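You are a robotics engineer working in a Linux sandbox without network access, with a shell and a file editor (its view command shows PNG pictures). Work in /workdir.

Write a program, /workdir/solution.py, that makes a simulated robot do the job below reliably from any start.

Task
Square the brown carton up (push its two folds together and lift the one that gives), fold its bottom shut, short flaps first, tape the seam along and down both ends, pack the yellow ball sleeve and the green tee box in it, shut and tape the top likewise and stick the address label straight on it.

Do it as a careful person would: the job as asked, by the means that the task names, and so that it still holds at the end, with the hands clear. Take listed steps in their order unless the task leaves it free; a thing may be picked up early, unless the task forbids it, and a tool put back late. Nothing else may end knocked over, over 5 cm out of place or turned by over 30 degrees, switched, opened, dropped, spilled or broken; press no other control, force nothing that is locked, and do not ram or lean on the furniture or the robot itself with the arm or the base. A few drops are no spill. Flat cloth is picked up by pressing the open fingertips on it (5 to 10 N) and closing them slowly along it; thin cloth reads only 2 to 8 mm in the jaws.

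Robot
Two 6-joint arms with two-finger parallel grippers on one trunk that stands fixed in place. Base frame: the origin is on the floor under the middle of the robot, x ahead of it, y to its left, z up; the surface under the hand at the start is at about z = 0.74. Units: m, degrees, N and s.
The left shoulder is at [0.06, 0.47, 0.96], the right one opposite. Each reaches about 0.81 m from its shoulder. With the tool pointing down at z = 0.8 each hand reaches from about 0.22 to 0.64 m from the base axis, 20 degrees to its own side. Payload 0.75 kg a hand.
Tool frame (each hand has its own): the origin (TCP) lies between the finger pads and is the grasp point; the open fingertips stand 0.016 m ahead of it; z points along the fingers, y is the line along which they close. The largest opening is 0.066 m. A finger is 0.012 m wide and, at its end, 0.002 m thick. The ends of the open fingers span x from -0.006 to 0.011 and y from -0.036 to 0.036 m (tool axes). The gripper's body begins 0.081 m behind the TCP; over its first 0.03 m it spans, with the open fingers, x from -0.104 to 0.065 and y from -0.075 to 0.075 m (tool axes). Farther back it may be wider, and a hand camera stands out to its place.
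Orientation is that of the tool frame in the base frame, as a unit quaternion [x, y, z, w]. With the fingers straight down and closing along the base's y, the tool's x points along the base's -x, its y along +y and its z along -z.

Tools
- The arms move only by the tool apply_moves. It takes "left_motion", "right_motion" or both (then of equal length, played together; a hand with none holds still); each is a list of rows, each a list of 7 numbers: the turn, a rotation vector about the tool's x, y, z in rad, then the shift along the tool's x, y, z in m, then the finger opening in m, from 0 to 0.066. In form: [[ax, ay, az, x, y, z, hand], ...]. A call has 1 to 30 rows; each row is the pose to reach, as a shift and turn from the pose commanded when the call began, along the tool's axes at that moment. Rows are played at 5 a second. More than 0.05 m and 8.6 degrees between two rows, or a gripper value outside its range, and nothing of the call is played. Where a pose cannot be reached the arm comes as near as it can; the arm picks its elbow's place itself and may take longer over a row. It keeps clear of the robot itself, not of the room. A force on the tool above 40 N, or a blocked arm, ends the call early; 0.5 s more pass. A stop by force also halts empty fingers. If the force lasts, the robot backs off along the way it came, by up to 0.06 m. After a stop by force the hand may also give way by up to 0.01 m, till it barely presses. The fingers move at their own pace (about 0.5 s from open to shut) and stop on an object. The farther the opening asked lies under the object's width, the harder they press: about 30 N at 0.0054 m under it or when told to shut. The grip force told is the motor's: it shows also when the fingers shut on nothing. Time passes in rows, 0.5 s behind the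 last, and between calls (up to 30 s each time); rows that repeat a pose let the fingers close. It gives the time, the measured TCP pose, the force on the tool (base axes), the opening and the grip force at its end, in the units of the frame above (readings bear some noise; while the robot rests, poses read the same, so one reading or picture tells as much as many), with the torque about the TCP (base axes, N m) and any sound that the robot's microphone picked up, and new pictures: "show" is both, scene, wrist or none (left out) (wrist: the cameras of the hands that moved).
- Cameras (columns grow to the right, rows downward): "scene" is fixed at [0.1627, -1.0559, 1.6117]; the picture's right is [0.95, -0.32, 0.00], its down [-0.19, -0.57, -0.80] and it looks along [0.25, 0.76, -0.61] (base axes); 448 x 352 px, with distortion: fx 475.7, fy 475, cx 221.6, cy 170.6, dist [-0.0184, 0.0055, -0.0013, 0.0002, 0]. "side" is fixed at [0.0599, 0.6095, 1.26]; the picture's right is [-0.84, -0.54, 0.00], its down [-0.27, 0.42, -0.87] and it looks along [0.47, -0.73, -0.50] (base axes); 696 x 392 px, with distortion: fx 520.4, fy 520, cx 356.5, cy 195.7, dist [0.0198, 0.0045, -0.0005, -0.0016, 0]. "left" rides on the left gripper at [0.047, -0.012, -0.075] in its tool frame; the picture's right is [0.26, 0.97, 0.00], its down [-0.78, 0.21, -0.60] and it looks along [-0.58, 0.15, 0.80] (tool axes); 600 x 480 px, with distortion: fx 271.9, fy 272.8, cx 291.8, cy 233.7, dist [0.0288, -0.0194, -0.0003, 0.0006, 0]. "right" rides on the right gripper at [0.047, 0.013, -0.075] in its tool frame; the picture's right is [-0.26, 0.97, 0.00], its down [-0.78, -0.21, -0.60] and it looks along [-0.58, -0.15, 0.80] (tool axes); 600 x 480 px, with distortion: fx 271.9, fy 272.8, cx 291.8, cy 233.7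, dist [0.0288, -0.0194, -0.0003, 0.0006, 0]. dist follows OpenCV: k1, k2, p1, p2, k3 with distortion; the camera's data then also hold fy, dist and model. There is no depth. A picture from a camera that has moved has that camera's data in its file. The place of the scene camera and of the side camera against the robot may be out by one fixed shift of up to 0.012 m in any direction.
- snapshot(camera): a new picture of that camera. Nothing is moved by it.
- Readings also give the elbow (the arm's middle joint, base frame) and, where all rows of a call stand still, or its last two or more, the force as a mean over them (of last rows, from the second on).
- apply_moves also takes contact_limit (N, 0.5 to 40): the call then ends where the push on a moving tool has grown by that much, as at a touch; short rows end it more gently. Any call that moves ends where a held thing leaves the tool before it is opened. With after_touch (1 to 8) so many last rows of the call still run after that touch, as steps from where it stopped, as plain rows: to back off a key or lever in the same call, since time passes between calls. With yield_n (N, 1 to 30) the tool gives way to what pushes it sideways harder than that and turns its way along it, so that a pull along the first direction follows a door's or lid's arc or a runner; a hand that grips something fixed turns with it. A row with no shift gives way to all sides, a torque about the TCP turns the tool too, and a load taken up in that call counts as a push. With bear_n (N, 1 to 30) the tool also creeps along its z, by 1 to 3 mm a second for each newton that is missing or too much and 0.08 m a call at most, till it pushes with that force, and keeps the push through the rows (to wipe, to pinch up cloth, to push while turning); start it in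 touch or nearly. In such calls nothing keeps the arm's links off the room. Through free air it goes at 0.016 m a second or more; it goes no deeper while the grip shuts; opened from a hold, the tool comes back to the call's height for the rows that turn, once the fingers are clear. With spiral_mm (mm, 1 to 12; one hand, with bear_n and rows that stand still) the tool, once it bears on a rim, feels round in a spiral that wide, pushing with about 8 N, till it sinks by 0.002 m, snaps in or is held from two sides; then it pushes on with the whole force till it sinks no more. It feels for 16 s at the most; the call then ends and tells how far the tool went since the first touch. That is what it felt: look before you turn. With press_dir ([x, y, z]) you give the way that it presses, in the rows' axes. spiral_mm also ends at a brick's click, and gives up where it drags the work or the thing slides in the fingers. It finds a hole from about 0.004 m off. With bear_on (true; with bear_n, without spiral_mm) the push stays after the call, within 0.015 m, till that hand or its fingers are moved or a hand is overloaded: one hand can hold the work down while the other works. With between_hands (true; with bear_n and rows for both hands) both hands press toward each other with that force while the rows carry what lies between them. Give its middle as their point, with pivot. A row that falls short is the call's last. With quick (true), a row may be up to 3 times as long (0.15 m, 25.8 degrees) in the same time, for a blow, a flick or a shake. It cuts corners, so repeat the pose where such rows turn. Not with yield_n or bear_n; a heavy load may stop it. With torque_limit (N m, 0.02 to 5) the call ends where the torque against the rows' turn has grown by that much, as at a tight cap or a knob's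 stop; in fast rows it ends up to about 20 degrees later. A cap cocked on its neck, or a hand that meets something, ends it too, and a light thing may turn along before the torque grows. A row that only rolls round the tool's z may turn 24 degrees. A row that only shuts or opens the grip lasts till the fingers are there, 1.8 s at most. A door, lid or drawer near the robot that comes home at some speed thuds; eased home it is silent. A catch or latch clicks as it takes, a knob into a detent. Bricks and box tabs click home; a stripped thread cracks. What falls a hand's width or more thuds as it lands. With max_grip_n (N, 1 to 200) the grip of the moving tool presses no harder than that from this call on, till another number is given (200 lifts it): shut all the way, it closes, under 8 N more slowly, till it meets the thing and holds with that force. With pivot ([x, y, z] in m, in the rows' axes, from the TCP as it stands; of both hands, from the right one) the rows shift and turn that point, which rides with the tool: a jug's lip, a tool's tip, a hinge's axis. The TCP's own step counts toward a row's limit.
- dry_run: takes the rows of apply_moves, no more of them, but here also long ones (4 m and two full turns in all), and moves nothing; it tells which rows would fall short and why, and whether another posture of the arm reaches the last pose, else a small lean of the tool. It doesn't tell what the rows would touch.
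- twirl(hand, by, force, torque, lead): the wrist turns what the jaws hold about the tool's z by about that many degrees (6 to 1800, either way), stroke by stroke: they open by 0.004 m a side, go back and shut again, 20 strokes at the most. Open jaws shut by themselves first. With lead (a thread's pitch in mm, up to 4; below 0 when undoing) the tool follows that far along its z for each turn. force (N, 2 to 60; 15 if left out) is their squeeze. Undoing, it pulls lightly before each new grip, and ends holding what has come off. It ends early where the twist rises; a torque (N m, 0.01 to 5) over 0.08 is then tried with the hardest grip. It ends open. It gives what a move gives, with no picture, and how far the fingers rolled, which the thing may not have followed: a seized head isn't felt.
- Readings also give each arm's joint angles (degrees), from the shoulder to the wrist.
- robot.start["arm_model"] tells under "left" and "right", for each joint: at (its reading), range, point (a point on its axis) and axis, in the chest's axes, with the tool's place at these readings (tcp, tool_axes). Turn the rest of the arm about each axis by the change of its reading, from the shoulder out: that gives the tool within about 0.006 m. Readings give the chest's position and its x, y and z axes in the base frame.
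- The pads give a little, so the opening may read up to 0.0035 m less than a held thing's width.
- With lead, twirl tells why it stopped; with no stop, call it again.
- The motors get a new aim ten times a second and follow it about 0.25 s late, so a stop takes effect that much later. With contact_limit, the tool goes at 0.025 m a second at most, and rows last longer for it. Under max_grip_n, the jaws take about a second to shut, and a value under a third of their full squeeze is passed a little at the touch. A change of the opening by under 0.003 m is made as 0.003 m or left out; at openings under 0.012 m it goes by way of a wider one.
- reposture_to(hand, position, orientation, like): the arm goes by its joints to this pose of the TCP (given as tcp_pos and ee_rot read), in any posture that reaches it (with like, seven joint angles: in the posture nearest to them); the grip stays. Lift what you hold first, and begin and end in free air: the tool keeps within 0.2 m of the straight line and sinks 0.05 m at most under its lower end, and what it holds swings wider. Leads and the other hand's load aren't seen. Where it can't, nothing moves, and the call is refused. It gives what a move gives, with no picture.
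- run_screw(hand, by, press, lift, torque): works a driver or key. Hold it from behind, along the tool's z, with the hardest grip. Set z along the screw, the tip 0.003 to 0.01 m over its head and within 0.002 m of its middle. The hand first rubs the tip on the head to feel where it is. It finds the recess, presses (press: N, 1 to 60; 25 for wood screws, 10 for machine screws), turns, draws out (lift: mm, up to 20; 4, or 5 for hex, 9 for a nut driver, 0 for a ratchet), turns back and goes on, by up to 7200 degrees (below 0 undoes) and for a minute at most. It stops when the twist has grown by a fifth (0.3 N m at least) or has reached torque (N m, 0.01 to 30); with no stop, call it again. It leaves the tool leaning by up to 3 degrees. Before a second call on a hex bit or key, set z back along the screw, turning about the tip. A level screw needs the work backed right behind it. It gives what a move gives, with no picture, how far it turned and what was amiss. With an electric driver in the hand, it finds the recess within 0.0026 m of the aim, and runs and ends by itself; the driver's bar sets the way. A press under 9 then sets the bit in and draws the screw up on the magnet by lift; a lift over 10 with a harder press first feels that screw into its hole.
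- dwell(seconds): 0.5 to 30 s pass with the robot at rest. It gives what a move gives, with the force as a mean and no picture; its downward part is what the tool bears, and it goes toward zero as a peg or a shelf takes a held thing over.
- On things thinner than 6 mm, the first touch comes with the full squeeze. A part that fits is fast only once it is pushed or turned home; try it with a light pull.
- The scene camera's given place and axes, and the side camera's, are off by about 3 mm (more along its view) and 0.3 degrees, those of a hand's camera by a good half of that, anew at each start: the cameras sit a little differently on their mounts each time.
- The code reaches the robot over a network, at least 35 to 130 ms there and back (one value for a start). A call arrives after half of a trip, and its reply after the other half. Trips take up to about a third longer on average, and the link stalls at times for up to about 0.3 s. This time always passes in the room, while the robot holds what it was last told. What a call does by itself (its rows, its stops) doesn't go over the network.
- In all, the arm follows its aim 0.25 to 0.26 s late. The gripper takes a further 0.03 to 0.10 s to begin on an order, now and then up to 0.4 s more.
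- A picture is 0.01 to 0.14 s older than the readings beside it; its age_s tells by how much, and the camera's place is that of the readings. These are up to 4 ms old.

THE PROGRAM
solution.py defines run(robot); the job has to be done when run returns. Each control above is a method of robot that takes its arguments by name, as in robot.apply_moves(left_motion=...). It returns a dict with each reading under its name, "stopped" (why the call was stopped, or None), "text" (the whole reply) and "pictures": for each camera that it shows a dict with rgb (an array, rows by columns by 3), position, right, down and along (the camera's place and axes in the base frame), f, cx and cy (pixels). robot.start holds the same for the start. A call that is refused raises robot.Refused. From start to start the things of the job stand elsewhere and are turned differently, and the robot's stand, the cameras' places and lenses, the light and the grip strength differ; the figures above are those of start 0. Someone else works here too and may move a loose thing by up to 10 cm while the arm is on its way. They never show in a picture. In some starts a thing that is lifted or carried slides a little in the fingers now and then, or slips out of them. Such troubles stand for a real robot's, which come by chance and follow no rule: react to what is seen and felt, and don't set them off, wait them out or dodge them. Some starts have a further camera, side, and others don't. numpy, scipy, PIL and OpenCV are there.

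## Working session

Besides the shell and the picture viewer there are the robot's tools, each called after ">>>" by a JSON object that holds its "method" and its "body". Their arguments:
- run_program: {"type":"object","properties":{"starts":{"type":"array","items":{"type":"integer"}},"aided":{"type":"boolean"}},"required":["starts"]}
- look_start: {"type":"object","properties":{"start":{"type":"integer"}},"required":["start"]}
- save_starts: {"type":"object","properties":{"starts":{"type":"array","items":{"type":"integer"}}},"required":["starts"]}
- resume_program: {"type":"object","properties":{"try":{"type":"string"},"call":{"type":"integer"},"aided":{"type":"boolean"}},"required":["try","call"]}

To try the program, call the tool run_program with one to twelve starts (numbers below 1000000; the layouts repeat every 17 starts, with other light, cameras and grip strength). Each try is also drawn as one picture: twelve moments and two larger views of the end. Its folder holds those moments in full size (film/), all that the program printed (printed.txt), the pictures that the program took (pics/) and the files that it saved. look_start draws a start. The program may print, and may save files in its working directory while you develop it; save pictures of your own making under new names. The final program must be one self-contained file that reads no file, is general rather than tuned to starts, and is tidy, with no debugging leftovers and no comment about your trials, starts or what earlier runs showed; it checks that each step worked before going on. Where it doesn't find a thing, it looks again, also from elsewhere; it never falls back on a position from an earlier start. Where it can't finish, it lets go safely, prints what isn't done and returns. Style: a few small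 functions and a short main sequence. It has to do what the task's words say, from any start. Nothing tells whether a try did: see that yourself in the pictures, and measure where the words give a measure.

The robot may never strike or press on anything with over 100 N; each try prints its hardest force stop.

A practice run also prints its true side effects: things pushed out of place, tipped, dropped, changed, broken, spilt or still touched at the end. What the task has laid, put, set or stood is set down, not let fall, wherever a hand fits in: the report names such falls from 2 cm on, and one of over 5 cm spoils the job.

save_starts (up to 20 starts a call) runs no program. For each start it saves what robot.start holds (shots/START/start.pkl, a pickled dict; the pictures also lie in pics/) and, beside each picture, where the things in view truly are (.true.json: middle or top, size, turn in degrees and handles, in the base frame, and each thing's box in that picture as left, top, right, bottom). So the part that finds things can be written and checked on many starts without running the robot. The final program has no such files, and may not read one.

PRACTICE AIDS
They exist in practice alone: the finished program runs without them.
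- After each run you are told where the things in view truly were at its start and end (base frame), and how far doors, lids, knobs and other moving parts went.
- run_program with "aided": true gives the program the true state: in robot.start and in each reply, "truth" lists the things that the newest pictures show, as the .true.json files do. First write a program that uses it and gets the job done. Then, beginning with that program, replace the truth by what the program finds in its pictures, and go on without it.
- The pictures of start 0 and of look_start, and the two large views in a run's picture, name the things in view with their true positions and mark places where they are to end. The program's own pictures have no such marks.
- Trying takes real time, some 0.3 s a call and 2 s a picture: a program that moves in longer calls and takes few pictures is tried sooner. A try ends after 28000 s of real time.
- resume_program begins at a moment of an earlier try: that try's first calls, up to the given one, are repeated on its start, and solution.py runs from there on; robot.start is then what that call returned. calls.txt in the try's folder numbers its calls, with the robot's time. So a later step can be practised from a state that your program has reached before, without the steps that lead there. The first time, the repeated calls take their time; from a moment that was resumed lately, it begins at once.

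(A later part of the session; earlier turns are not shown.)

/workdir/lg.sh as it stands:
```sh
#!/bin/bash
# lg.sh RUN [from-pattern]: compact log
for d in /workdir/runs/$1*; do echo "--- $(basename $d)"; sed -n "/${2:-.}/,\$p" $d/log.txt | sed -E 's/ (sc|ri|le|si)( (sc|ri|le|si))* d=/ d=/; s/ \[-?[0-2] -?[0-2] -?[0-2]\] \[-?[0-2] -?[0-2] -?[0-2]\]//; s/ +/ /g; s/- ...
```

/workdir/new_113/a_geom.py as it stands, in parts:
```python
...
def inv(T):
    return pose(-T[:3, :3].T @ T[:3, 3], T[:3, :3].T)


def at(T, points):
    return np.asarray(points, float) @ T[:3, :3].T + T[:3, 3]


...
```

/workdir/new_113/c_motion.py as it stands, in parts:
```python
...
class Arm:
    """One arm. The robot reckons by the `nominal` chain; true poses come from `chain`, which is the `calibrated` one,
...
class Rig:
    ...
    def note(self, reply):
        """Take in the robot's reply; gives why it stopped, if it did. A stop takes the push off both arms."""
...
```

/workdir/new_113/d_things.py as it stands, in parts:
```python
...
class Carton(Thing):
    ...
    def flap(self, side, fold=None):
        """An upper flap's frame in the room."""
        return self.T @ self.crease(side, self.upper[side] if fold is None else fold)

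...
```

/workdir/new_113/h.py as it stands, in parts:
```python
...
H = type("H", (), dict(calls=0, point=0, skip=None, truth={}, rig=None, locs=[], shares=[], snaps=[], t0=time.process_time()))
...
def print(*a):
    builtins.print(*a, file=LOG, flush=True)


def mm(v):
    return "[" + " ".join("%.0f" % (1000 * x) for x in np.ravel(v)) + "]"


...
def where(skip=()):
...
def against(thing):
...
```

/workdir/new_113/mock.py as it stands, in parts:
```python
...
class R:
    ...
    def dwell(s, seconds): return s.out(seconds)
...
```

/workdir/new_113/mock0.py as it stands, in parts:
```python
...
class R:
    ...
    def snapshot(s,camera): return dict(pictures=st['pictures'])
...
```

View /workdir/runs/114_start72/film.png

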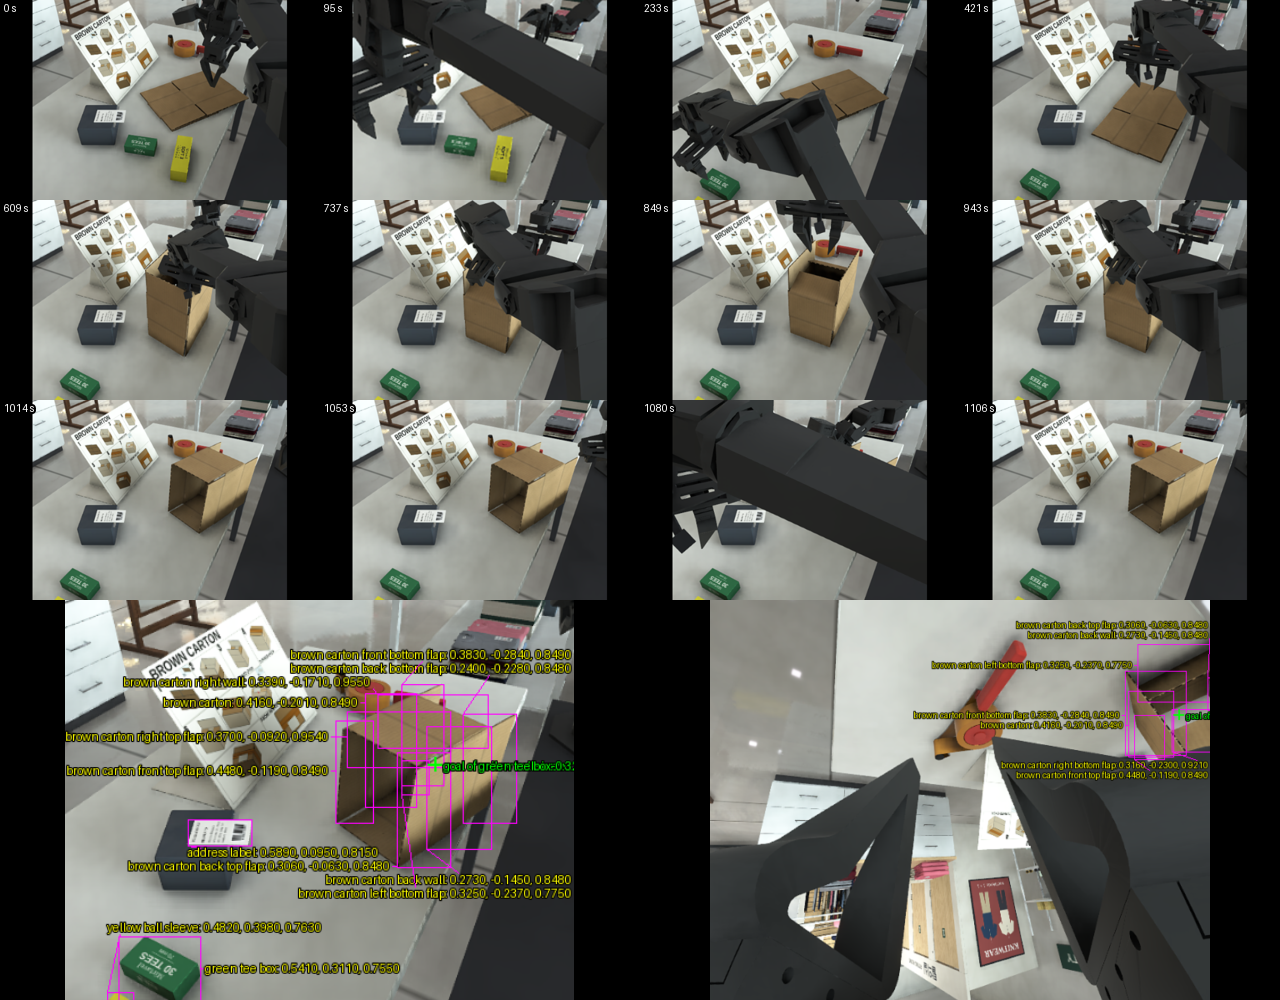

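```bash
cd /workdir; for d in runs/114_start* runs/10[0-9]_start* runs/09[0-9]_start*; do grep -H "see shut_left/bend_long" $d/log.txt | sed -E 's/runs\///; s/\/log.txt//; s/ see .* err/ err/' | awk '{printf "%s |", $0} END {if (NR) print ""}' | sed -E 's/ +/ /g; s/[0-9]+_start[0-9]+: #[0-9]+ err \[[^]]*\] -?[0-9]+//2g'| cut -c1-170; done; W=230 ./lg.sh 114_start68 '== 7' | head -40
```

```text
114_start68: #384 err [4 1 0] -0 w87 b 98 94 -1 -1 | w87 b 99 94 -1 -1 | w90 b 90 - 90 - t 96 94 -1 -0 |
114_start70: #359 err [-5 -1 0] -0 w87 b 96 93 1 -1 | w90 b 90 - 90 - t 94 96 -1 -0 |
114_start71: #401 err [1 -0 0] -0 w87 b 98 92 1 -1 | w87 b 99 92 1 -1 | w90 b 90 - 90 90 t 96 96 -1 -1 |
114_start72: #514 err [8 1 0] 1 w87 b 96 66 0 -1 | w87 b 96 66 0 -1 | w87 b 99 66 -0 0 t -0 0 5 0 | w87 b 98 66 -1 1 t -0 1 6 1 | w87 b 99 66 -1 0 t -0 1 6 1 | w87 b 99 6
114_start74: #583 err [-3 -4 0] 1 w87 b 99 95 -1 -2 | w90 b 90 - 90 90 t 92 95 -1 0 |
114_start77: #373 err [0 4 0] 1 w87 b 98 93 0 -1 |
114_start82: #364 err [2 -3 0] -0 w87 b 101 93 0 -1 | w87 b 101 93 0 -1 | w90 b 90 - 90 - t 90 97 -1 -1 |
104_start56: #459 err [-3 1 0] -0 w87 b 95 95 -1 -1 | w91 b 90 - 90 90 t 94 94 -1 -0 |
104_start57: #440 err [-3 -2 0] 1 w87 b 100 91 0 -1 | w87 b 100 91 0 -1 |
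104_start60: #371 err [1 3 0] -0 w87 b 98 95 -0 -1 | w87 b 98 95 -0 -1 | w90 b 90 - 90 90 t 91 95 -1 0 |
104_start61: #391 err [3 -1 0] 0 w87 b 98 95 1 -1 | w90 b 90 - 90 90 t 95 96 -1 0 |
104_start65: #364 err [2 -3 0] 1 w87 b 97 94 0 -1 | w87 b 98 94 0 -1 |
104_start67: #414 err [4 -1 0] 0 w87 b 99 95 1 -1 | w91 b 90 - 90 90 t 93 97 -1 0 |
093_start36: #401 err [-5 -1 0] -0 w87 b 99 91 -0 -2 | w87 b 100 91 -0 -2 | w90 b 90 - 90 - t 91 97 -1 -0 |
093_start44: #453 err [4 2 0] 0 w87 b 97 94 -1 -1 | w87 b 98 94 -1 -1 |
093_start45: #356 err [-4 -1 0] -0 w87 b 99 94 0 -1 | w87 b 99 94 0 -1 | w90 b 90 90 90 - t 95 96 -1 -0 |
093_start46: #355 err [0 -2 0] 0 w87 b 97 92 1 -2 | w90 b 90 90 90 90 t 92 96 -1 -0 |
--- 114_start68
== 7 shut_right #296 t=407 cpu=92
 #303 see shut_right/crease_short 0.93 d=12 [404 -59] 89 sk 73 err [5 1 0] 0 w73
 r shut_right/crease_short cost -1.35 (0.035 -30 1 42) [ 55 10 89 -34 72 72]
 #306 grasp r shut_right/crease_short w=2.7 f=20
 #317 see shut_right/hold 0.96 d=10 [405 -61] 88 sk 76 [ 1 15 0 -1] err [5 -1 0] 0 w76 b 0 13 0 -1
 l shut_right/hold cost 0.09 (30 1) [ 48 10 88 22 62 -54]
 #320 grasp l shut_right/hold w=2.4 f=20
 #332 see shut_right/push_short 0.94 d=6 [400 -57] 90 sk 76 [ 0 15 -2 -1] err [5 1 -1] 0 w75 b -1 13 0 -1
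 r shut_right/push_short cost 0.40 (24 15 1) [ 34 17 83 20 93 -153]
 r shut_right/pinch_short cost 0.17 (0.05 20 -1) [ 49 23 72 -21 73 50]
 #344 STOP shut_right/pinch_short stopped in row 2 (right hand): the held thing left the tool; the commanded pose is now the measured one
== 8 shut_left #348 t=481 cpu=96
 #357 see shut_left/hold 0.96 d=8 [401 -43] 90 sk 88 [ 0 90 -2 -1] err [6 -1 0] 0 w87 b -1 94 0 -2
 r shut_left/hold cost 0.10 (30 -1) [ 43 -2 104 19 60 -58]
 #360 grasp r shut_left/hold w=2.7 f=20
 #371 see shut_left/push_short 0.95 d=6 [400 -55] 90 sk 89 [ 0 90 -2 -2] err [5 2 -1] 0 w87 b -1 94 -1 -2
 l shut_left/push_short cost 0.30 (18 15 -1) [ 43 23 74 22 87 -145]
 #384 see shut_left/bend_long 0.91 d=15 [402 -62] 89 sk 87 [90 90 0 -2] err [4 1 0] 0 w87 b 98 94 -1 -1
 #390 see shut_left/bend_long 0.9 d=1 [403 -63] 89 sk 87 [90 90 0 -2] err [5 1 0] 0 w87 b 99 94 -1 -1
 r shut_left/bend_long cost 0.08 (90 -1) [ 8 30 104 90 85 47]
 #393 grasp r shut_left/bend_long w=2.7 f=20
== 9 shut_long #400 t=549 cpu=100
 #406 see shut_long/bend_long 0.94 d=4 [406 -63] 88 sk 87 [90 90 -2 31] err [6 1 0] 0 w87 b 81 94 -1 33
 r shut_long/bend_long cost 0.14 (90 1) [ 14 12 140 97 84 28]
 #409 grasp r shut_long/bend_long w=2.4 f=21
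 #419 see shut_long/on_flaps 0.78 0.28 0.28 0.54 d=14 [405 -55] 90 sk 90 [90 90 58 28] err [5 1 0] 0 w92 b 87 94 59 22
 l shut_long/on_flaps cost 0.35 (45 -1) [ 41 26 71 38 58 -66]
 #428 press l shut_long/press_flaps [0 0 10] [ 1. -1. 4.]
 #431 press l shut_long/press_flaps [0 0 4] [ 4. -3. 8.]
== 10 tape its bottom #432 t=590 cpu=105
== 11 tape_strip tape gun #433 t=591 cpu=105
 #441 see tape_strip/take_gun tape gun 0.93 d=2 [534 -491] 0 err [6 3 0] 0 tilt 0
 r tape_strip/take_gun cost 0.36 (18 0) [ -4 11 105 -5 66 -6]
 #445 grasp r tape_strip/take_gun w=21.8 f=33
 #447 press l tape/tape_strip [0 0 1] [ 0. -2. 7.]
 r tape_strip/upend cost 0.76 ([554 -377 1045]) [ 18 1 107 -36 26 -142]
 #453 see tape_strip/roll_up 0.9 0.95 d=11 [402 -50] 91 sk 92 err [7 0 -1] 0 w90 b 90 94 90 90 err [4 2 0] dir 0 2 grip [-57 -18 -3] [ 0.59 0.02 0.81]
 #462 see tape_strip/roll_along 0.81 0.9 d=6 [403 -48] 91 sk 90 err [5 3 0] 0 w90 b 90 94 90 90 err [4 1 0] dir 0 1 grip [-57 -19 -3] [ 0.58 0. 0.81]
 #464 press r tape_strip/roll_along [0 0 0] [1. 2. 5.]
```

```bash
cd /workdir; ls runs/114_start72/pics | grep -E "^0?5[0-4]" | tr '\n' ' '
```

```text
050_left.json 050_left.png 518_scene.json 518_scene.png 519_right.json 519_right.png 520_left.json 520_left.png 521_side.json 521_side.png 533_scene.json 533_scene.png 534_right.json 534_right.png 535_left.json 535_left.png 536_side.json 536_side.png 547_scene.json 547_scene.png 548_right.json 548_right.png 549_left.json 549_left.png 
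```

```bash
cd /workdir; sed -n 1,250p new/d_things.py; cat new/mk.py
```

```text
# ---------------------------------------------------------------- the things of the job

BROWN = Colour((0.21, 0.3, -0.55), (0.11, 0.16, 0.8), (1, 1, 0))
YELLOW = Colour((0.02, 1.1, -0.35), (0.15, 0.55, 1), (0, 0.5, 0))
GREEN = Colour((-0.53, 0.26, -0.85), (0.35, 0.28, 1.2), (-1, 0, 0))
RUST = Colour((0.7, 0.4, -0.8), (0.55, 0.8, 1), (0.5, 0.2, 0))
RED = Colour((1.1, 0.15, -0.9), (0.5, 0.4, 1), (1, 0, 0))
SLATE = Colour((-0.06, -0.11, -1.0), (0.1, 0.12, 0.7), (0, 0, -0.5))
WHITE = Colour((0, -0.02, 0.2), (0.08, 0.1, 0.5), (-0.5, -0.5, 0.4))
LENGTH, WIDTH, HEIGHT, FLAP, CARD = 0.21, 0.15, 0.101, 0.0755, 0.003
TOP = HEIGHT / 2 + CARD
LABEL = np.array([0.095, 0.06, 0.0004])
ROLL, ROLLER, ROLLER_RADIUS = np.array([0.036, 0.008, -0.001]), np.array([0.1415, -0.0505, 0]), 0.012

# How far a thing may be from where it is thought to be: three shifts, three turns, a carton's skew and four folds.
SLIDING = np.r_[0.02, 0.02, 0, 0, 0, 0.2, np.zeros(5)]
RACKING = SLIDING + np.r_[np.zeros(6), 8, np.zeros(4)]
FLAPPING = RACKING + np.r_[np.zeros(7), [6] * 4]
HELD = np.r_[[0.005] * 3, [0.06] * 3, np.zeros(5)]


class Thing:
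    """Something made of boxes, told by the colour of all but the `dull` ones and by `marks`, each a colour and boxes.

    No outline shows against its `vague` boxes. Unless it is held, it rests at the height `floor`."""

    def __init__(self, name, colour, boxes, dull=(), marks=(), vague=(), mass=0.0):
        self.name, self.colour, self.bright, self.dull, self.marks = name, colour, list(boxes), list(dull), marks
        self.T, self.floor, self.spread, self.vague, self.mass = np.eye(4), TABLE, SLIDING, vague, mass

    def parts(self):
        return self.bright + self.dull

    def boxes(self):
        return carried(self.T, self.parts())

    def looks(self):
        return carried(self.T, self.bright)

    def patches(self):
        return [(self.colour, self.looks()), *[(colour, carried(self.T, boxes)) for colour, boxes in self.marks]]

    def grounded(self):
        if self.floor:
            self.T = moved(self.T, (self.floor - corners(self.boxes())[:, 2].min()) * Z)
        return self

    def placed(self, T, **changes):
        """A copy of it at another pose."""
        other = copy.copy(self)
        vars(other).update(changes, T=T)
        return other.grounded()

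    def become(self, other):
        vars(self).update(vars(other))

    def guises(self):
        """Copies of it in the other states in which a mishap may leave it."""
        return []

    def varied(self, x, **changes):
        return self.placed(swung(moved(self.T, x[:3]), turned(x[3:6])), **changes)


def standing(x, y):
    return pose([x, y, TABLE], axes(Z, x=Y))


class Carton(Thing):
    """Its frame has x along the seam and z toward the upper flaps. Sides 0 and 1 are its ends (+x, -x), 2 and 3 its
    long sides (+y, -y). `skew` is the angle between its walls; a flap's fold is 0 when open and 90 when shut."""

    def __init__(self):
        super().__init__("carton", BROWN, [])
        self.T, self.skew, self.upper, self.lower = pose(R=axes(-X, x=Y)), 2.0, np.zeros(4), np.zeros(4)

    def wall(self, side):
        """A frame at the middle of a wall's inner face, with x along it and y inward."""
        across = heading(self.skew)
        middle = (LENGTH * X, -LENGTH * X, WIDTH * across, -WIDTH * across)[side] / 2
        return pose(middle, rot(Z, (self.skew, self.skew + 180, 180, 0)[side]))

    def crease(self, side, fold=0.0, up=1):
        """A flap's frame, with x along its crease, z toward its end and y to its inner side."""
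        return self.wall(side) @ pose(up * (HEIGHT / 2 - 0.004 * (side < 2)) * Z, rot(Y, 90 - 90 * up) @ rot(X, -fold))

    def flap(self, side, fold=None):
        """An upper flap's frame in the room."""
        return self.T @ self.crease(side, self.upper[side] if fold is None else fold)

    def parts(self, but=None):
        out = []
        for side, half in enumerate((WIDTH / 2, WIDTH / 2, LENGTH / 2, LENGTH / 2)):
            flap = [block([0.004 * (side < 2) - half, -CARD, 0], [half - 0.004 * (side < 2), 0, FLAP])]
            out += carried(self.wall(side), [block([-half, -CARD, -HEIGHT / 2], [half, 0, HEIGHT / 2])])
            out += carried(self.crease(side, self.lower[side], -1), flap)
            out += carried(self.crease(side, self.upper[side]), flap * (side != but))
        return out

    def looks(self):
        return self.boxes()

    def varied(self, x):
        return super().varied(x, skew=self.skew + x[6], upper=self.upper + x[7:])

    def guises(self):
        if self.lower.any() or self.upper.max() > 12:
            return []
        lying = [self.placed(pose(self.T[:3, 3], axes(-X, x=Y)), skew=skew, upper=np.zeros(4)) for skew in (2.0, 45.0, 80.0)]
        return lying + [self.placed(standing(*self.T[:2, 3]), skew=skew) for skew in (80.0, 100.0)]

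    def skewed(self, skew):
        """A copy with another skew, with side 2 where it is."""
        return self.placed(self.T @ pose(WIDTH / 2 * (heading(self.skew) - heading(skew))), skew=skew)


class Cuboid(Thing):
    def __init__(self, name, colour, *size):
        super().__init__(name, colour, [(np.eye(4), np.array(size) / 2)])

    def guises(self):
        return [self.placed(self.T, bright=[(T, half[[0, 2, 1]]) for T, half in self.bright])]


class Gun(Thing):
    """Its frame has x from the handle to the head and z up, while it lies on its plate as it should."""

    def __init__(self):
        roll = [(pose(ROLL, rot(Z, a)), np.array([0.0505, 0.0135, 0.0235])) for a in range(0, 180, 30)]
        handle, head = block([-0.1515, -0.0275, -0.014], [-0.027, -0.0075, 0.013]), block([0.06, -0.063, -0.029], [0.154, -0.02, 0.029])
        tape, plate = (pose([0.11, 0, 0], rot(Z, -48)), np.array([0.057, 0.002, 0.025])), block([-0.039, -0.045, -0.029], [0.08, 0.016, -0.025])
        super().__init__("tape gun", RUST, [handle, *roll], [head], [(RED, [handle])], [head, tape, plate], mass=0.45)

    def guises(self):
        return [self.placed(pose(self.T[:3, 3], rot(Z, bearing(self.T[:, 0])) @ rot(Y, -pitch) @ rot(X, roll)))
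                for pitch, roll in ((0, 0), (4.3, 180), (21, -90), (7, 90))]


def label_feeder():
    """Its frame is that of the label on it, with x from the label's free end to its far end."""
    body, back = (block([x, -0.059, -0.075], [0.095, 0.059, -0.001]) for x in (-0.013, 0.05))
    sides = [block([-0.013, k * 0.033, -0.04], [0.05, k * 0.059, -0.001]) for k in (1, -1)]
    return Thing("label feeder", WHITE, [(np.eye(4), LABEL / 2)], [body], [(SLATE, [back]), (SLATE, sides)])


def refine(views, things, others, slack):
    """The views, shifted by about `slack` at most, and the things, varied, so that they fit; and the share that does."""
    def scene(x):
        changes, shifts = np.split(x, [len(SLIDING) * len(things)])
        return ([view.posed(moved(view.T, shift)) for view, shift in zip(views, shifts.reshape(-1, 3))],
                [thing.varied(change) for thing, change in zip(things, np.split(changes, len(things)))])

    spread = np.concatenate([thing.spread if thing.floor else HELD for thing in things] + [np.full(3 * len(views), slack)])
    x, share = fit(scene, np.zeros(len(spread)), spread, others)
    return *scene(x), share


def swivelled(views, thing, tcp, others):
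    """About the pose in which a held thing is seen, as it may have swivelled between the pads."""
    def share(T):
        return refine(views, [thing.placed(T)], others, 0.003)[2]

    poses = [tcp @ pose(R=rot(Y, a)) @ inv(tcp) @ thing.T for a in range(-30, 31, 6)]
    return thing.T if share(thing.T) > 0.8 else max(poses, key=share)


def sight(views, things, others, reach, slack=0.003, guises=()):
    """Fit the things to the views; gives the shifted views. If need be, the first thing is searched for within `reach`,
    also in other guises."""
    shifted, seen, share = refine(views, things, others, slack)
    for guess in [things[0], *guises, things[0], things[0]]:
        if share > (0.92 if guises else 0.8):
            break
        change = search([view.without(others if reach[0] > 0.2 else []) for view in views], guess.patches(), guess.T[:3, 3], reach)
        second = refine(views, [guess.placed(change @ guess.T), *things[1:]], others, slack)
        if guises and gap(second[1][0].boxes(), others) < -0.012:
            continue
        if second[2] > share + (0.05 if guess is things[0] else 0.1):
            shifted, seen, share = second
        elif min(share, second[2]) > 0.7 and not guises:
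            break
    if share < 0.55:
        raise Failed(f"the {things[0].name} is not to be seen")
    for thing, better in zip(things, seen):
        thing.become(better)
    return shifted


# ---------------------------------------------------------------- looking round

SURVEY = {"left": [[0, 4, 77, 20, 105, 7], [10, 12, 112, 86, 57, 0], [60, -16, 146, 36, -27, 126], [70, 15, 69, -20, 62, 86],
                   [56, 48, 37, -30, 56, -64], [70, 31, 48, -25, 76, -122], [58, 12, 84, -21, 68, -93],
                   [20, 28, 100, -86, -57, -143], [50, 18, 128, 55, -48, -149], [39, 9, 132, -73, -43, 129],
                   [70, 21, 104, 83, -37, 52]],
          "right": [[-9, -13, 98, -13, 77, -114], [-11, 2, 95, 37, 72, -60], [68, -35, 139, -57, 59, -25],
                    [90, 16, 87, -64, 95, -88], [53, 46, 42, -51, 88, -56], [71, 20, 72, -34, 69, -149],
                    [48, -12, 109, -22, 63, -133], [66, 10, 132, 87, -63, 129], [9, 0, 141, -91, -58, 92],
                    [55, -14, 147, 86, -23, -140], [35, 13, 101, 42, 29, 153]]}
MID_TABLE = np.array([0.55, -0.1, TABLE])
UNSEEN = [block([0.2, -1, 0.7], [1, 1, 0.83]), block([0.62, -0.6, 0.7], [1, 0.3, 1.02])]


def grid(xs, ys, z=TABLE):
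    return np.array([[x, y, z] for x in xs for y in ys])


def survey(rig):
    """Views from all round, each with the joint readings at which it was taken."""
    def shot(camera):
        rig.note(rig.robot.dwell(seconds=0.5))
        return rig.shoot(rig.view(camera)), camera.arm and camera.arm.q

    shots = []
    for arm in rig.arms:
        arm.travel(HOME)
    for arm in rig.arms:
        for q in SURVEY[arm.side]:
            arm.travel(np.radians(q + RANDOM.uniform(-2, 2, 6)))
            shots.append(shot(arm.camera))
        arm.travel(HOME)
    return shots + [shot(camera) for camera in rig.cameras]


class Calibration:
    """Finds the arms' and the cameras' errors from the shots of a survey."""

    def __init__(self, rig, shots):
        self.rig, self.shots, self.matches = rig, shots, Matches([view for view, _ in shots])
        arm = [0.045] * 6 + [0.003] * 3 + [0.006, 0.006, 0] + [0.002] * 2
        mounts = [np.array([3, 3, 5, 5, 5, 5]) * (0.0006 if camera.arm else 0.001) for camera in rig.cameras]
        self.spread = np.concatenate([arm, arm, [0.007] * 3, *mounts])
        self.x = np.zeros(len(self.spread))

    def chains(self, x):
        return {arm: Chain(arm.side, error) for arm, error in zip(self.rig.arms, (x[:14], x[14:28]))}

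    def mounts(self, x):
        return {camera: moved(camera.mount @ pose(error[:3], turned(error[3:])), x[28:31] * (not camera.arm))
                for camera, error in zip(self.rig.cameras, x[31:len(self.x)].reshape(-1, 6))}

    def views(self, x):
        chains, mounts = self.chains(x), self.mounts(x)
        return [view.posed((chains[view.camera.arm].forward(q) if view.camera.arm else np.eye(4)) @ mounts[view.camera])
                for view, q in self.shots]

    def roughly(self):
        """Make the views agree on their features."""
        for scale in (40, 28, 20, 14, 10, 7, 5, 3, 2, 1.5, 1, 1):
"""mk.py [run_dir point] [stop=N] [extra.py ...]: builds solution.py with the harness, resuming at a checkpoint."""
import sys, subprocess, base64, re, glob
a = sys.argv[1:]; extra = [x for x in a if x.endswith('.py')]; stop = [x for x in a if x.startswith('stop=')]; a = [x for x in a if x not in extra + stop]
tail = ''
if a and a[1].startswith('@'):
    import pickle
    d = glob.glob(f'/workdir/runs/{a[0]}*')[0]
    blob = next(l[2] for l in pickle.load(open(d + '/locs.pkl', 'rb')) if l[0] == int(a[1][1:]))
    tail += 'AT = %s, base64.b64decode(%r)\n' % (a[1][1:], base64.b64encode(blob).decode())
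elif a:
    d = glob.glob(f'/workdir/runs/{a[0]}*')[0]
    tail += 'RESUME = base64.b64decode(%r)\n' % base64.b64encode(open(f'{d}/state{int(a[1]):02d}.bin', 'rb').read()).decode()
    print(d.replace('/workdir/', ''), [l for l in open(d + '/log.txt') if l.startswith(f'== {a[1]} ')])
if stop: tail += f'STOP = {stop[0][5:]}\n'
open('/tmp/tail.py', 'w').write(tail)
subprocess.run(['/workdir/new/build.sh', 'h.py', *extra, '/tmp/tail.py'])
```

```bash
cd /workdir/new; cat > x1.py <<'EOF'


def patch(rig):
    _m = Arm.move
    def move(arm, *a, **k):
        try: return _m(arm, *a, **k)
        finally:
            if "pinch_short" in where(("jaws", "move")):
                F = inv(rig.carton.flap(1, 0))
                tip = lambda T: mm(at(F @ T, [0, 0, 0.016]))
                rig.note(rig.robot.dwell(seconds=0.5))
                for c in ("right", "left", "scene"): r = rig.robot.snapshot(camera=c)
                print("  #%d pinch" % H.calls, tip(arm.aim), tip(arm.tcp), "w %.1f f %.0f" % (arm.width * 1000, rig.last["right_grip_force"]), np.round(rig.last["right_wrist_force"]), against(rig.carton))
    Arm.move = move
EOF
python3 mk.py 114_start72 7 stop=8 x1.py
```

```text
runs/114_start72 ['== 7 shut_right carton #423 t=570 cpu=100\n']
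```

>>> {"method": "resume_program", "body": {"try": "runs/114_start72", "call": 423, "aided": true}}

```text
start 72: the program ran to its end; ended at 656 s after 86 calls; force stops 4, the hardest at 40 N; side effects: mail carton front bottom is still touched; picture: runs/115_start72/film.png
truly, at the start (base frame, m): brown carton middle [0.461, -0.156, 0.742], turned -123.0 degrees; yellow ball sleeve middle [0.33, 0.104, 0.763], turned 106.0 degrees; brown carton inside top [0.424, -0.131, 0.818], turned -123.0 degrees; green tee box middle [0.466, 0.112, 0.755], turned 16.0 degrees; address label middle [0.589, 0.095, 0.815], turned -63.0 degrees; brown carton back bottom flap middle [0.305, -0.233, 0.751], turned to 0.0 degrees (shut 90.0, open 0.0); brown carton back wall middle [0.379, -0.281, 0.751], turned to 178.0 degrees (shut 90.0, open 0.0); brown carton front bottom flap middle [0.386, -0.107, 0.742], turned to 0.0 degrees (shut 90.0, open 0.0); brown carton left bottom flap middle [0.406, -0.084, 0.748], turned to 0.0 degrees (shut 90.0, open 0.0); brown carton right bottom flap middle [0.291, -0.26, 0.744], turned to -0.0 degrees (shut 90.0, open 0.0); brown carton left wall middle [0.477, -0.131, 0.748], turned to 2.0 degrees (shut 90.0, open 0.0); brown carton right wall middle [0.362, -0.307, 0.744], turned to 2.0 degrees (shut 90.0, open 0.0); brown carton back top flap middle [0.453, -0.33, 0.751], turned to 0.0 degrees (shut 90.0, open 0.0); brown carton front top flap middle [0.535, -0.204, 0.742], turned to 0.0 degrees (shut 90.0, open 0.0); brown carton left top flap middle [0.548, -0.177, 0.748], turned to 0.0 degrees (shut 90.0, open 0.0); brown carton right top flap middle [0.434, -0.353, 0.744], turned to -0.0 degrees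 (shut 90.0, open 0.0)
truly, at the end (base frame, m): brown carton middle [0.33, -0.023, 0.866], turned -89.0 degrees; yellow ball sleeve middle [0.482, 0.398, 0.763], turned 180.0 degrees; brown carton inside top [0.406, -0.021, 0.911], turned -89.0 degrees; green tee box middle [0.541, 0.311, 0.755], turned -1.0 degrees; address label middle [0.589, 0.095, 0.815], turned -63.0 degrees; brown carton front bottom flap middle [0.33, -0.023, 0.955], turned to 0.3 degrees (shut 90.0, open 0.0); brown carton right bottom flap middle [0.409, -0.095, 0.926], turned to 70.1 degrees (shut 90.0, open 0.0); brown carton left bottom flap middle [0.405, 0.084, 0.951], turned to -0.9 degrees (shut 90.0, open 0.0); brown carton back bottom flap middle [0.484, -0.025, 0.955], turned to -1.5 degrees (shut 90.0, open 0.0); brown carton right wall middle [0.408, -0.131, 0.866], turned to 87.9 degrees (shut 90.0, open 0.0); brown carton left wall middle [0.405, 0.083, 0.866], turned to 87.9 degrees (shut 90.0, open 0.0); brown carton back wall middle [0.483, -0.025, 0.866], turned to 92.1 degrees (shut 90.0, open 0.0); brown carton left top flap middle [0.405, 0.083, 0.782], turned to -0.4 degrees (shut 90.0, open 0.0); brown carton front top flap middle [0.331, -0.023, 0.778], turned to 1.6 degrees (shut 90.0, open 0.0); brown carton right top flap middle [0.408, -0.13, 0.782], turned to 0.5 degrees (shut 90.0, open 0.0); brown carton back top flap middle [0.483, -0.025, 0.778], turned to 0.7 degrees (shut 90.0, open 0.0)
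truly, parts that move: brown carton back bottom flap turns from 90 (shut) to 0 (open) degrees: 0 at the start, -1.7 to 0.6 on the way, -1.5 at the end; brown carton back wall turns from 90 (shut) to 0 (open) degrees: 178 at the start, 46.1 to 178 on the way, 92.1 at the end; brown carton front bottom flap turns from 90 (shut) to 0 (open) degrees: 0 at the start, -2.5 to 0.5 on the way, 0.3 at the end; brown carton left bottom flap turns from 90 (shut) to 0 (open) degrees: 0 at the start, -0.9 to 0.4 on the way, -0.9 at the end; brown carton right bottom flap turns from 90 (shut) to 0 (open) degrees: -0 at the start, -0.1 to 127 on the way, 70.1 at the end; brown carton left wall turns from 90 (shut) to 0 (open) degrees: 2 at the start, 2 to 133.9 on the way, 87.9 at the end; brown carton right wall turns from 90 (shut) to 0 (open) degrees: 2 at the start, 2 to 133.9 on the way, 87.9 at the end; brown carton back top flap turns from 90 (shut) to 0 (open) degrees: 0 at the start, -0.4 to 5.4 on the way, 0.7 at the end
```

```bash
cd /workdir; W=200 ./lg.sh 115; ls runs/115_start72/pics | tail -30 | grep png | tr '\n' ' '; cat mont.py
```

```text
--- 115_start72
== 7 shut_right #424 t=571 cpu=0
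 #433 see shut_right/crease_short 0.92 d=7 [409 -44] 90 sk 77 err [7 0 0] 0 w77
 r shut_right/crease_short cost -1.19 (0.035 -30 1 36) [ 54 13 84 -29 73 69]
 #436 grasp r shut_right/crease_short w=2.6 f=22
 #447 see shut_right/hold 0.9 d=4 [411 -42] 90 sk 78 [ 0 15 1 -1] err [8 3 0] 1 w78 b 0 11 0 -2
 l shut_right/hold cost 0.09 (30 1) [ 45 9 89 27 65 -53]
 #450 grasp l shut_right/hold w=2.6 f=22
 #461 see shut_right/push_short 0.96 d=1 [409 -40] 90 sk 77 [-1 15 -1 -1] err [7 2 -1] 0 w78 b -1 11 0 -1
 r shut_right/push_short cost 0.40 (24 15 1) [ 34 20 78 25 95 -153]
 #470 pinch [-56 6 77] [-57 5 77] w 66.0 f 0 [4. 3. 0.] err [7 0 0] 0 w86 b -1 56 0 -2
 r shut_right/pinch_short cost 0.17 (0.05 20 -1) [ 48 26 67 -16 76 48]
 #479 pinch [50 18 -26] [55 27 4] w 66.0 f 0 [-3. 1. 30.] err [2 -1 0] 0 w87 b -1 91 -2 -2 t 0 0 1 5
 #484 pinch [50 5 -26] [54 15 4] w 35.0 f 0 [ 3. 6. 15.] err [5 -1 -1] -1 w88 b -1 91 0 -2 t 0 0 2 4
 #489 pinch [50 0 -26] [57 6 3] w 11.9 f 9 [ 3. 3. 14.] err [3 -2 -1] -2 w88 b -1 96 0 -2 t 0 0 2 5
 #494 pinch [50 0 -26] [57 6 4] w 9.9 f 11 [ 2. 2. 16.] err [4 -1 -1] -2 w88 b -1 95 0 -2 t 0 0 2 4
 #499 pinch [50 18 -26] [55 18 -19] w 54.8 f 1 [-3. -3. 4.] err [1 -3 0] -3 w93 b -1 127 0 -2
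 #504 pinch [50 18 70] [50 17 71] w 54.8 f 0 [ 0. 0. -3.] err [5 -1 0] -1 w88 b -1 70 0 -2
== 8 shut_left #505 t=656 cpu=5
end w88 b -1 70 0 -2
531_left.png 532_scene.png 535_right.png 536_left.png 537_scene.png 540_right.png 541_left.png 542_scene.png 545_right.png 546_left.png 547_scene.png 549_scene.png 550_right.png 551_left.png 552_side.png import sys, cv2, numpy as np
def mont(files, out, cols=4, scale=1.0):
    ims=[cv2.imread(f) for f in files]
    ims=[cv2.resize(i,None,fx=scale,fy=scale,interpolation=cv2.INTER_CUBIC if scale>1 else cv2.INTER_AREA) for i in ims]
    h=max(i.shape[0] for i in ims); w=max(i.shape[1] for i in ims)
    rows=(len(ims)+cols-1)//cols
    M=np.zeros((rows*h,cols*w,3),np.uint8)
    for k,i in enumerate(ims):
        r,c=divmod(k,cols)
        M[r*h:r*h+i.shape[0],c*w:c*w+i.shape[1]]=i
        cv2.putText(M,'/'.join(files[k].split('/')[-3:])[-30:],(c*w+3,r*h+14),0,0.45,(0,0,255),1)
    cv2.imwrite(out,M)
if __name__=='__main__':
    mont(sys.argv[4:],sys.argv[1],int(sys.argv[2]),float(sys.argv[3]))
```

```bash
cd /workdir; ls runs/115_start72/pics | grep png | tail -26 | tr '\n' ' '; P=runs/115_start72/pics; python3 mont.py v/a.png 3 0.8 $P/525_right.png $P/526_left.png $P/527_scene.png $P/535_right.png $P/536_left.png $P/537_scene.png
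```

```text
504_side.png 511_right.png 512_left.png 513_scene.png 520_right.png 521_left.png 522_scene.png 525_right.png 526_left.png 527_scene.png 530_right.png 531_left.png 532_scene.png 535_right.png 536_left.png 537_scene.png 540_right.png 541_left.png 542_scene.png 545_right.png 546_left.png 547_scene.png 549_scene.png 550_right.png 551_left.png 552_side.png 
```

View /workdir/v/a.png

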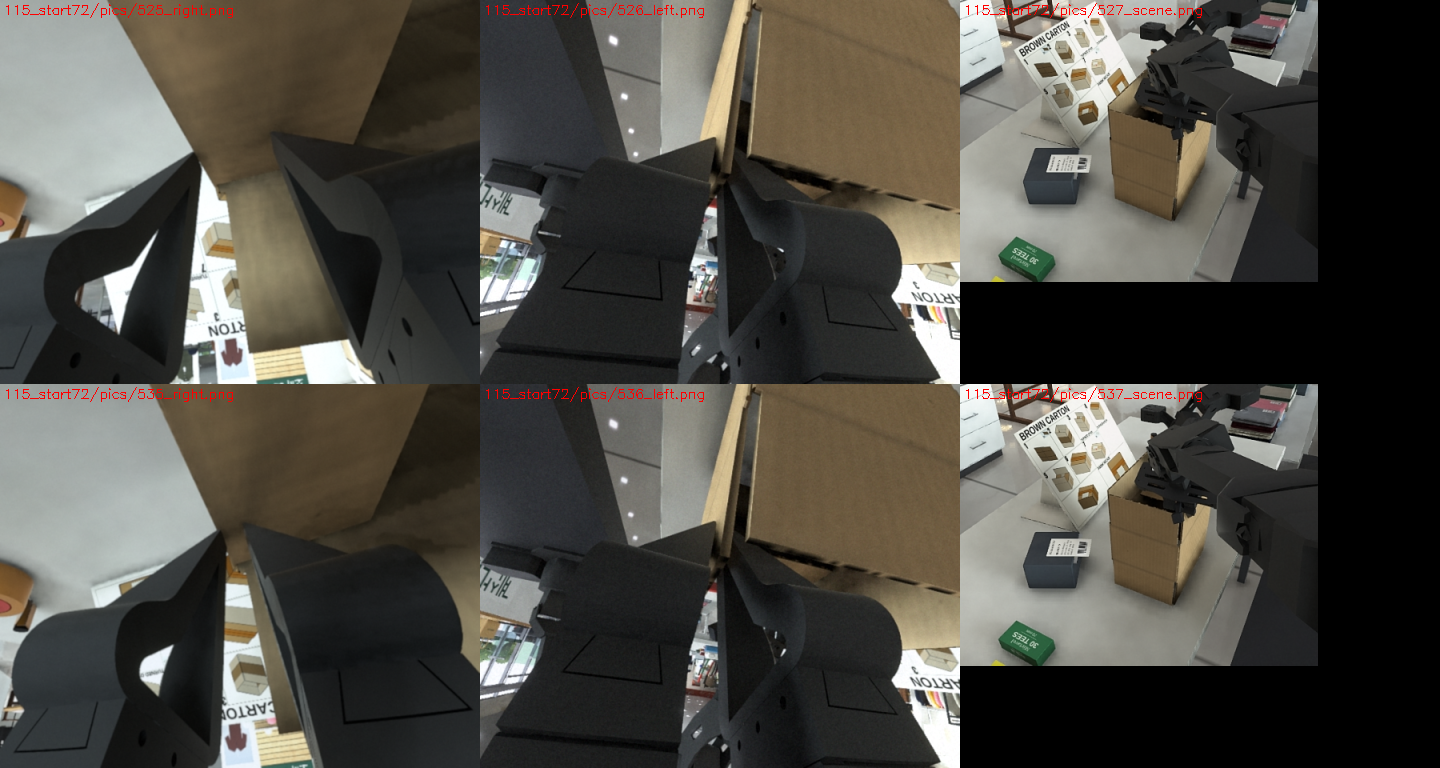

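```bash
cd /workdir; W=200 ./lg.sh 114_start83 'edges' | sed -n '1,8p'; W=200 ./lg.sh 114_start83 '== 5' | head -40;  W=220 ./lg.sh 114_start77 'edges' | sed -n '1,8p'; grep places runs/114_start77/log.txt runs/114_start83/log.txt; W=220 ./lg.sh 114_start77 '== 2[12]' | head -50
```

```text
--- 114_start83
edges 0.356 0.350 clutter ['[757 -515 743 810 -27 1027]'] [0.04, 0.89, 0.18, 0.96, 0.11, 0.9, 0.09, 0.81, 0.01, 1.0, 0.05, 0.99, 0.04, 0.96, 0.04, 0.97]
 [559 -307 746] 113 err [5 -2 0] 1 w2
 ball sleeve [491 140 763] -48 err [7 2 0] -1 tilt 0
 tee box [452 -11 755] 66 err [6 0 0] 1 tilt 0
 label feeder [634 60 815] -4 err [6 0 0] -1 tilt 0
 tape gun [567 -632 769] 1 err [5 1 0] 1 tilt 0
== 1 clear the bench #108 t=153 cpu=41
--- 114_start83
== 5 stand_up #284 t=382 cpu=86
 why: 8 of 20 options have postures
 why: 0.15 (35 -65 1) body -16 front carton -15
 why: 0.17 (35 -65 -1) body -8 front carton -15
 #295 see stand_up/carry 0.99 d=2 [433 -81] 91 sk 80 err [6 0 0] 0 w80
 r stand_up/carry cost 2.17 (22 -35 1) [ 73 8 149 -137 54 85]
 #298 grasp r stand_up/carry w=10.9 f=19
== 6 shut its bottom #303 t=410 cpu=88
== 7 shut_right #304 t=411 cpu=88
 #311 see shut_right/crease_short 0.95 d=11 [457 -43] 90 sk 77 err [6 0 0] 0 w77
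 r shut_right/crease_short cost 0.85 (0.035 -30 1 36) [ 50 17 78 -27 72 65]
 #314 grasp r shut_right/crease_short w=2.5 f=19
Beginning a step anew, as the right hand cannot follow its path.
 #326 see shut 0.95 d=1 [456 -43] 90 sk 78 err [5 -1 0] 0 w77
 why: 24 of 126 options have postures
 why: 0.07 (0.035 -45 1 36) body -11 front carton -11
 why: 0.07 (0 -45 1 36) body -16 front carton -11
 r shut_right/crease_short cost inf None False
Beginning a step anew, as the right hand has no room for its work.
 #339 see shut 0.94 d=1 [457 -43] 90 sk 78 err [6 0 0] 0 w77
 why: 24 of 126 options have postures
 why: 0.07 (0.035 -45 1 36) body -11 front carton -11
 why: 0.07 (0 -45 1 36) body -15 front carton -11
 r shut_right/crease_short cost inf None False
Beginning a step anew, as the right hand has no room for its work.
 #352 see shut 0.95 d=1 [457 -42] 90 sk 78 err [6 0 0] 0 w77
 why: 24 of 126 options have postures
 why: 0.07 (0.035 -45 1 36) body -12 front carton -11
 why: 0.07 (0 -45 1 36) body -15 front carton -11
 r shut_right/crease_short cost inf None False
Beginning a step anew, as the right hand has no room for its work.
 #365 see shut 0.95 d=0 [457 -43] 90 sk 78 err [6 0 0] 0 w77
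 why: 24 of 126 options have postures
 why: 0.07 (0.035 -45 1 36) body -11 front carton -11
 why: 0.07 (0 -45 1 36) body -15 front carton -11
 r shut_right/crease_short cost inf None False
Beginning a step anew, as the right hand has no room for its work.
 #378 see shut 0.95 d=1 [456 -43] 90 sk 78 err [5 0 0] 0 w77
 why: 24 of 126 options have postures
--- 114_start77
edges 0.250 0.453 clutter ['[708 -487 743 872 -35 1021]'] [0.05, 0.72, 0.71, 0.0, 1.0, 0.12, 0.81, 0.17, 0.78, 0.78, 0.03, 0.99, 0.11, 0.81, 0.03, 0.94, 0.01, 0.9]
 [488 -213 746] 137 err [2 1 0] 1 w2
 ball sleeve [386 76 763] 43 err [1 4 0] 0 tilt 0
 tee box [450 201 755] -152 err [0 3 0] 0 tilt 0
 label feeder [537 68 815] -24 err [1 3 0] -1 tilt 0
 tape gun [468 -502 769] 19 err [-1 6 0] 1 tilt 0
== 1 clear the bench #108 t=150 cpu=48
runs/114_start77/log.txt:places [370 -50] [370 30] [400 -95] 110 [518 311] 179 [490 398] 180
runs/114_start83/log.txt:places [450 -40] [460 30] [420 -120] 90 [608 309] -0 [578 223] 179
--- 114_start77
== 21 pack it #892 t=1174 cpu=171
== 22 hold #893 t=1175 cpu=171
 #900 see fill/hold 0.89 d=2 [365 -48] 90 sk 90 [5 2 2 1] err [0 3 2] 0 w90 b 90 90 90 90
 l fill/hold cost 0.08 (30 1) [ 51 10 102 31 47 -50]
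 #903 grasp l fill/hold w=2.4 f=29
== 23 pack ball sleeve #907 t=1190 cpu=172
 #916 see pack/pick ball sleeve 0.97 d=3 [516 312] 179 err [-1 4 0] -1 tilt 0
 l pack/pick cost 0.75 (1 29 180) [ 20 28 99 -18 28 40]
 #919 grasp l pack/pick w=45.1 f=14
 why: 2 of 2 options have postures
 why: 0.06 (-50) body -4 front carton 2
 why: 0.34 (50) body -4 front carton 2
 #927 see fill/pack 0.91 d=15 [373 30] 90 sk 90 [ 7 -1 6 1] err [2 6 2] 0 w90 b - 90 90 -
 why: 2 of 2 options have postures
 why: 0.06 (-50) body -5 front carton -9
 why: 0.45 (50) body -5 front carton -9
 l fill/pack cost inf None False
Beginning a step anew, as the left hand has no room for its work.
 l withdraw/put_down cost 0.08 () [ 20 22 97 -14 35 35]
 #943 see fill ball sleeve 0.99 d=5 [513 315] 179 err [-1 5 0] 0 tilt 0
 #952 see pack/pick ball sleeve 0.88 d=1 [513 314] 179 err [-1 4 0] 0 tilt 0
 l pack/pick cost 0.79 (1 29 180) [ 20 27 101 -17 26 39]
 #955 grasp l pack/pick w=45.1 f=13
 why: 2 of 2 options have postures
 why: 0.06 (-50) body -5 front carton -8
 why: 0.47 (50) body -5 body other 2 front carton -7
 l fill/pack cost inf None False
Beginning a step anew, as the left hand has no room for its work.
 l withdraw/put_down cost 0.05 () [ 20 22 98 -13 34 34]
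 #971 see fill ball sleeve 0.99 d=5 [510 318] 179 err [0 5 0] 0 tilt 0
 #980 see pack/pick ball sleeve 0.87 d=2 [509 316] 179 err [-1 3 0] 0 tilt 0
 l pack/pick cost 0.85 (1 29 180) [ 20 26 102 -18 26 39]
 #983 grasp l pack/pick w=45.1 f=13
 why: 2 of 2 options have postures
 why: 0.06 (-50) body -5 front carton -7
 why: 0.46 (50) body -5 body other 2 front carton -7
 l fill/pack cost inf None False
Beginning a step anew, as the left hand has no room for its work.
 l withdraw/put_down cost 0.07 () [ 20 21 100 -14 33 35]
 #999 see fill ball sleeve 0.96 d=4 [505 317] 178 err [-1 4 0] -1 tilt 0
 #1008 see pack/pick ball sleeve 0.84 d=1 [504 317] 178 err [-2 4 0] -1 tilt 0
 l pack/pick cost 0.86 (1 29 180) [ 20 25 103 -18 25 39]
 #1011 grasp l pack/pick w=45.1 f=13
 why: 2 of 2 options have postures
 why: 0.06 (-50) body -5 front carton -8
 why: 0.42 (50) body -5 body other 2 front carton -7
 l fill/pack cost inf None False
Beginning a step anew, as the left hand has no room for its work.
 l withdraw/put_down cost 0.09 () [ 20 20 101 -14 33 34]
```

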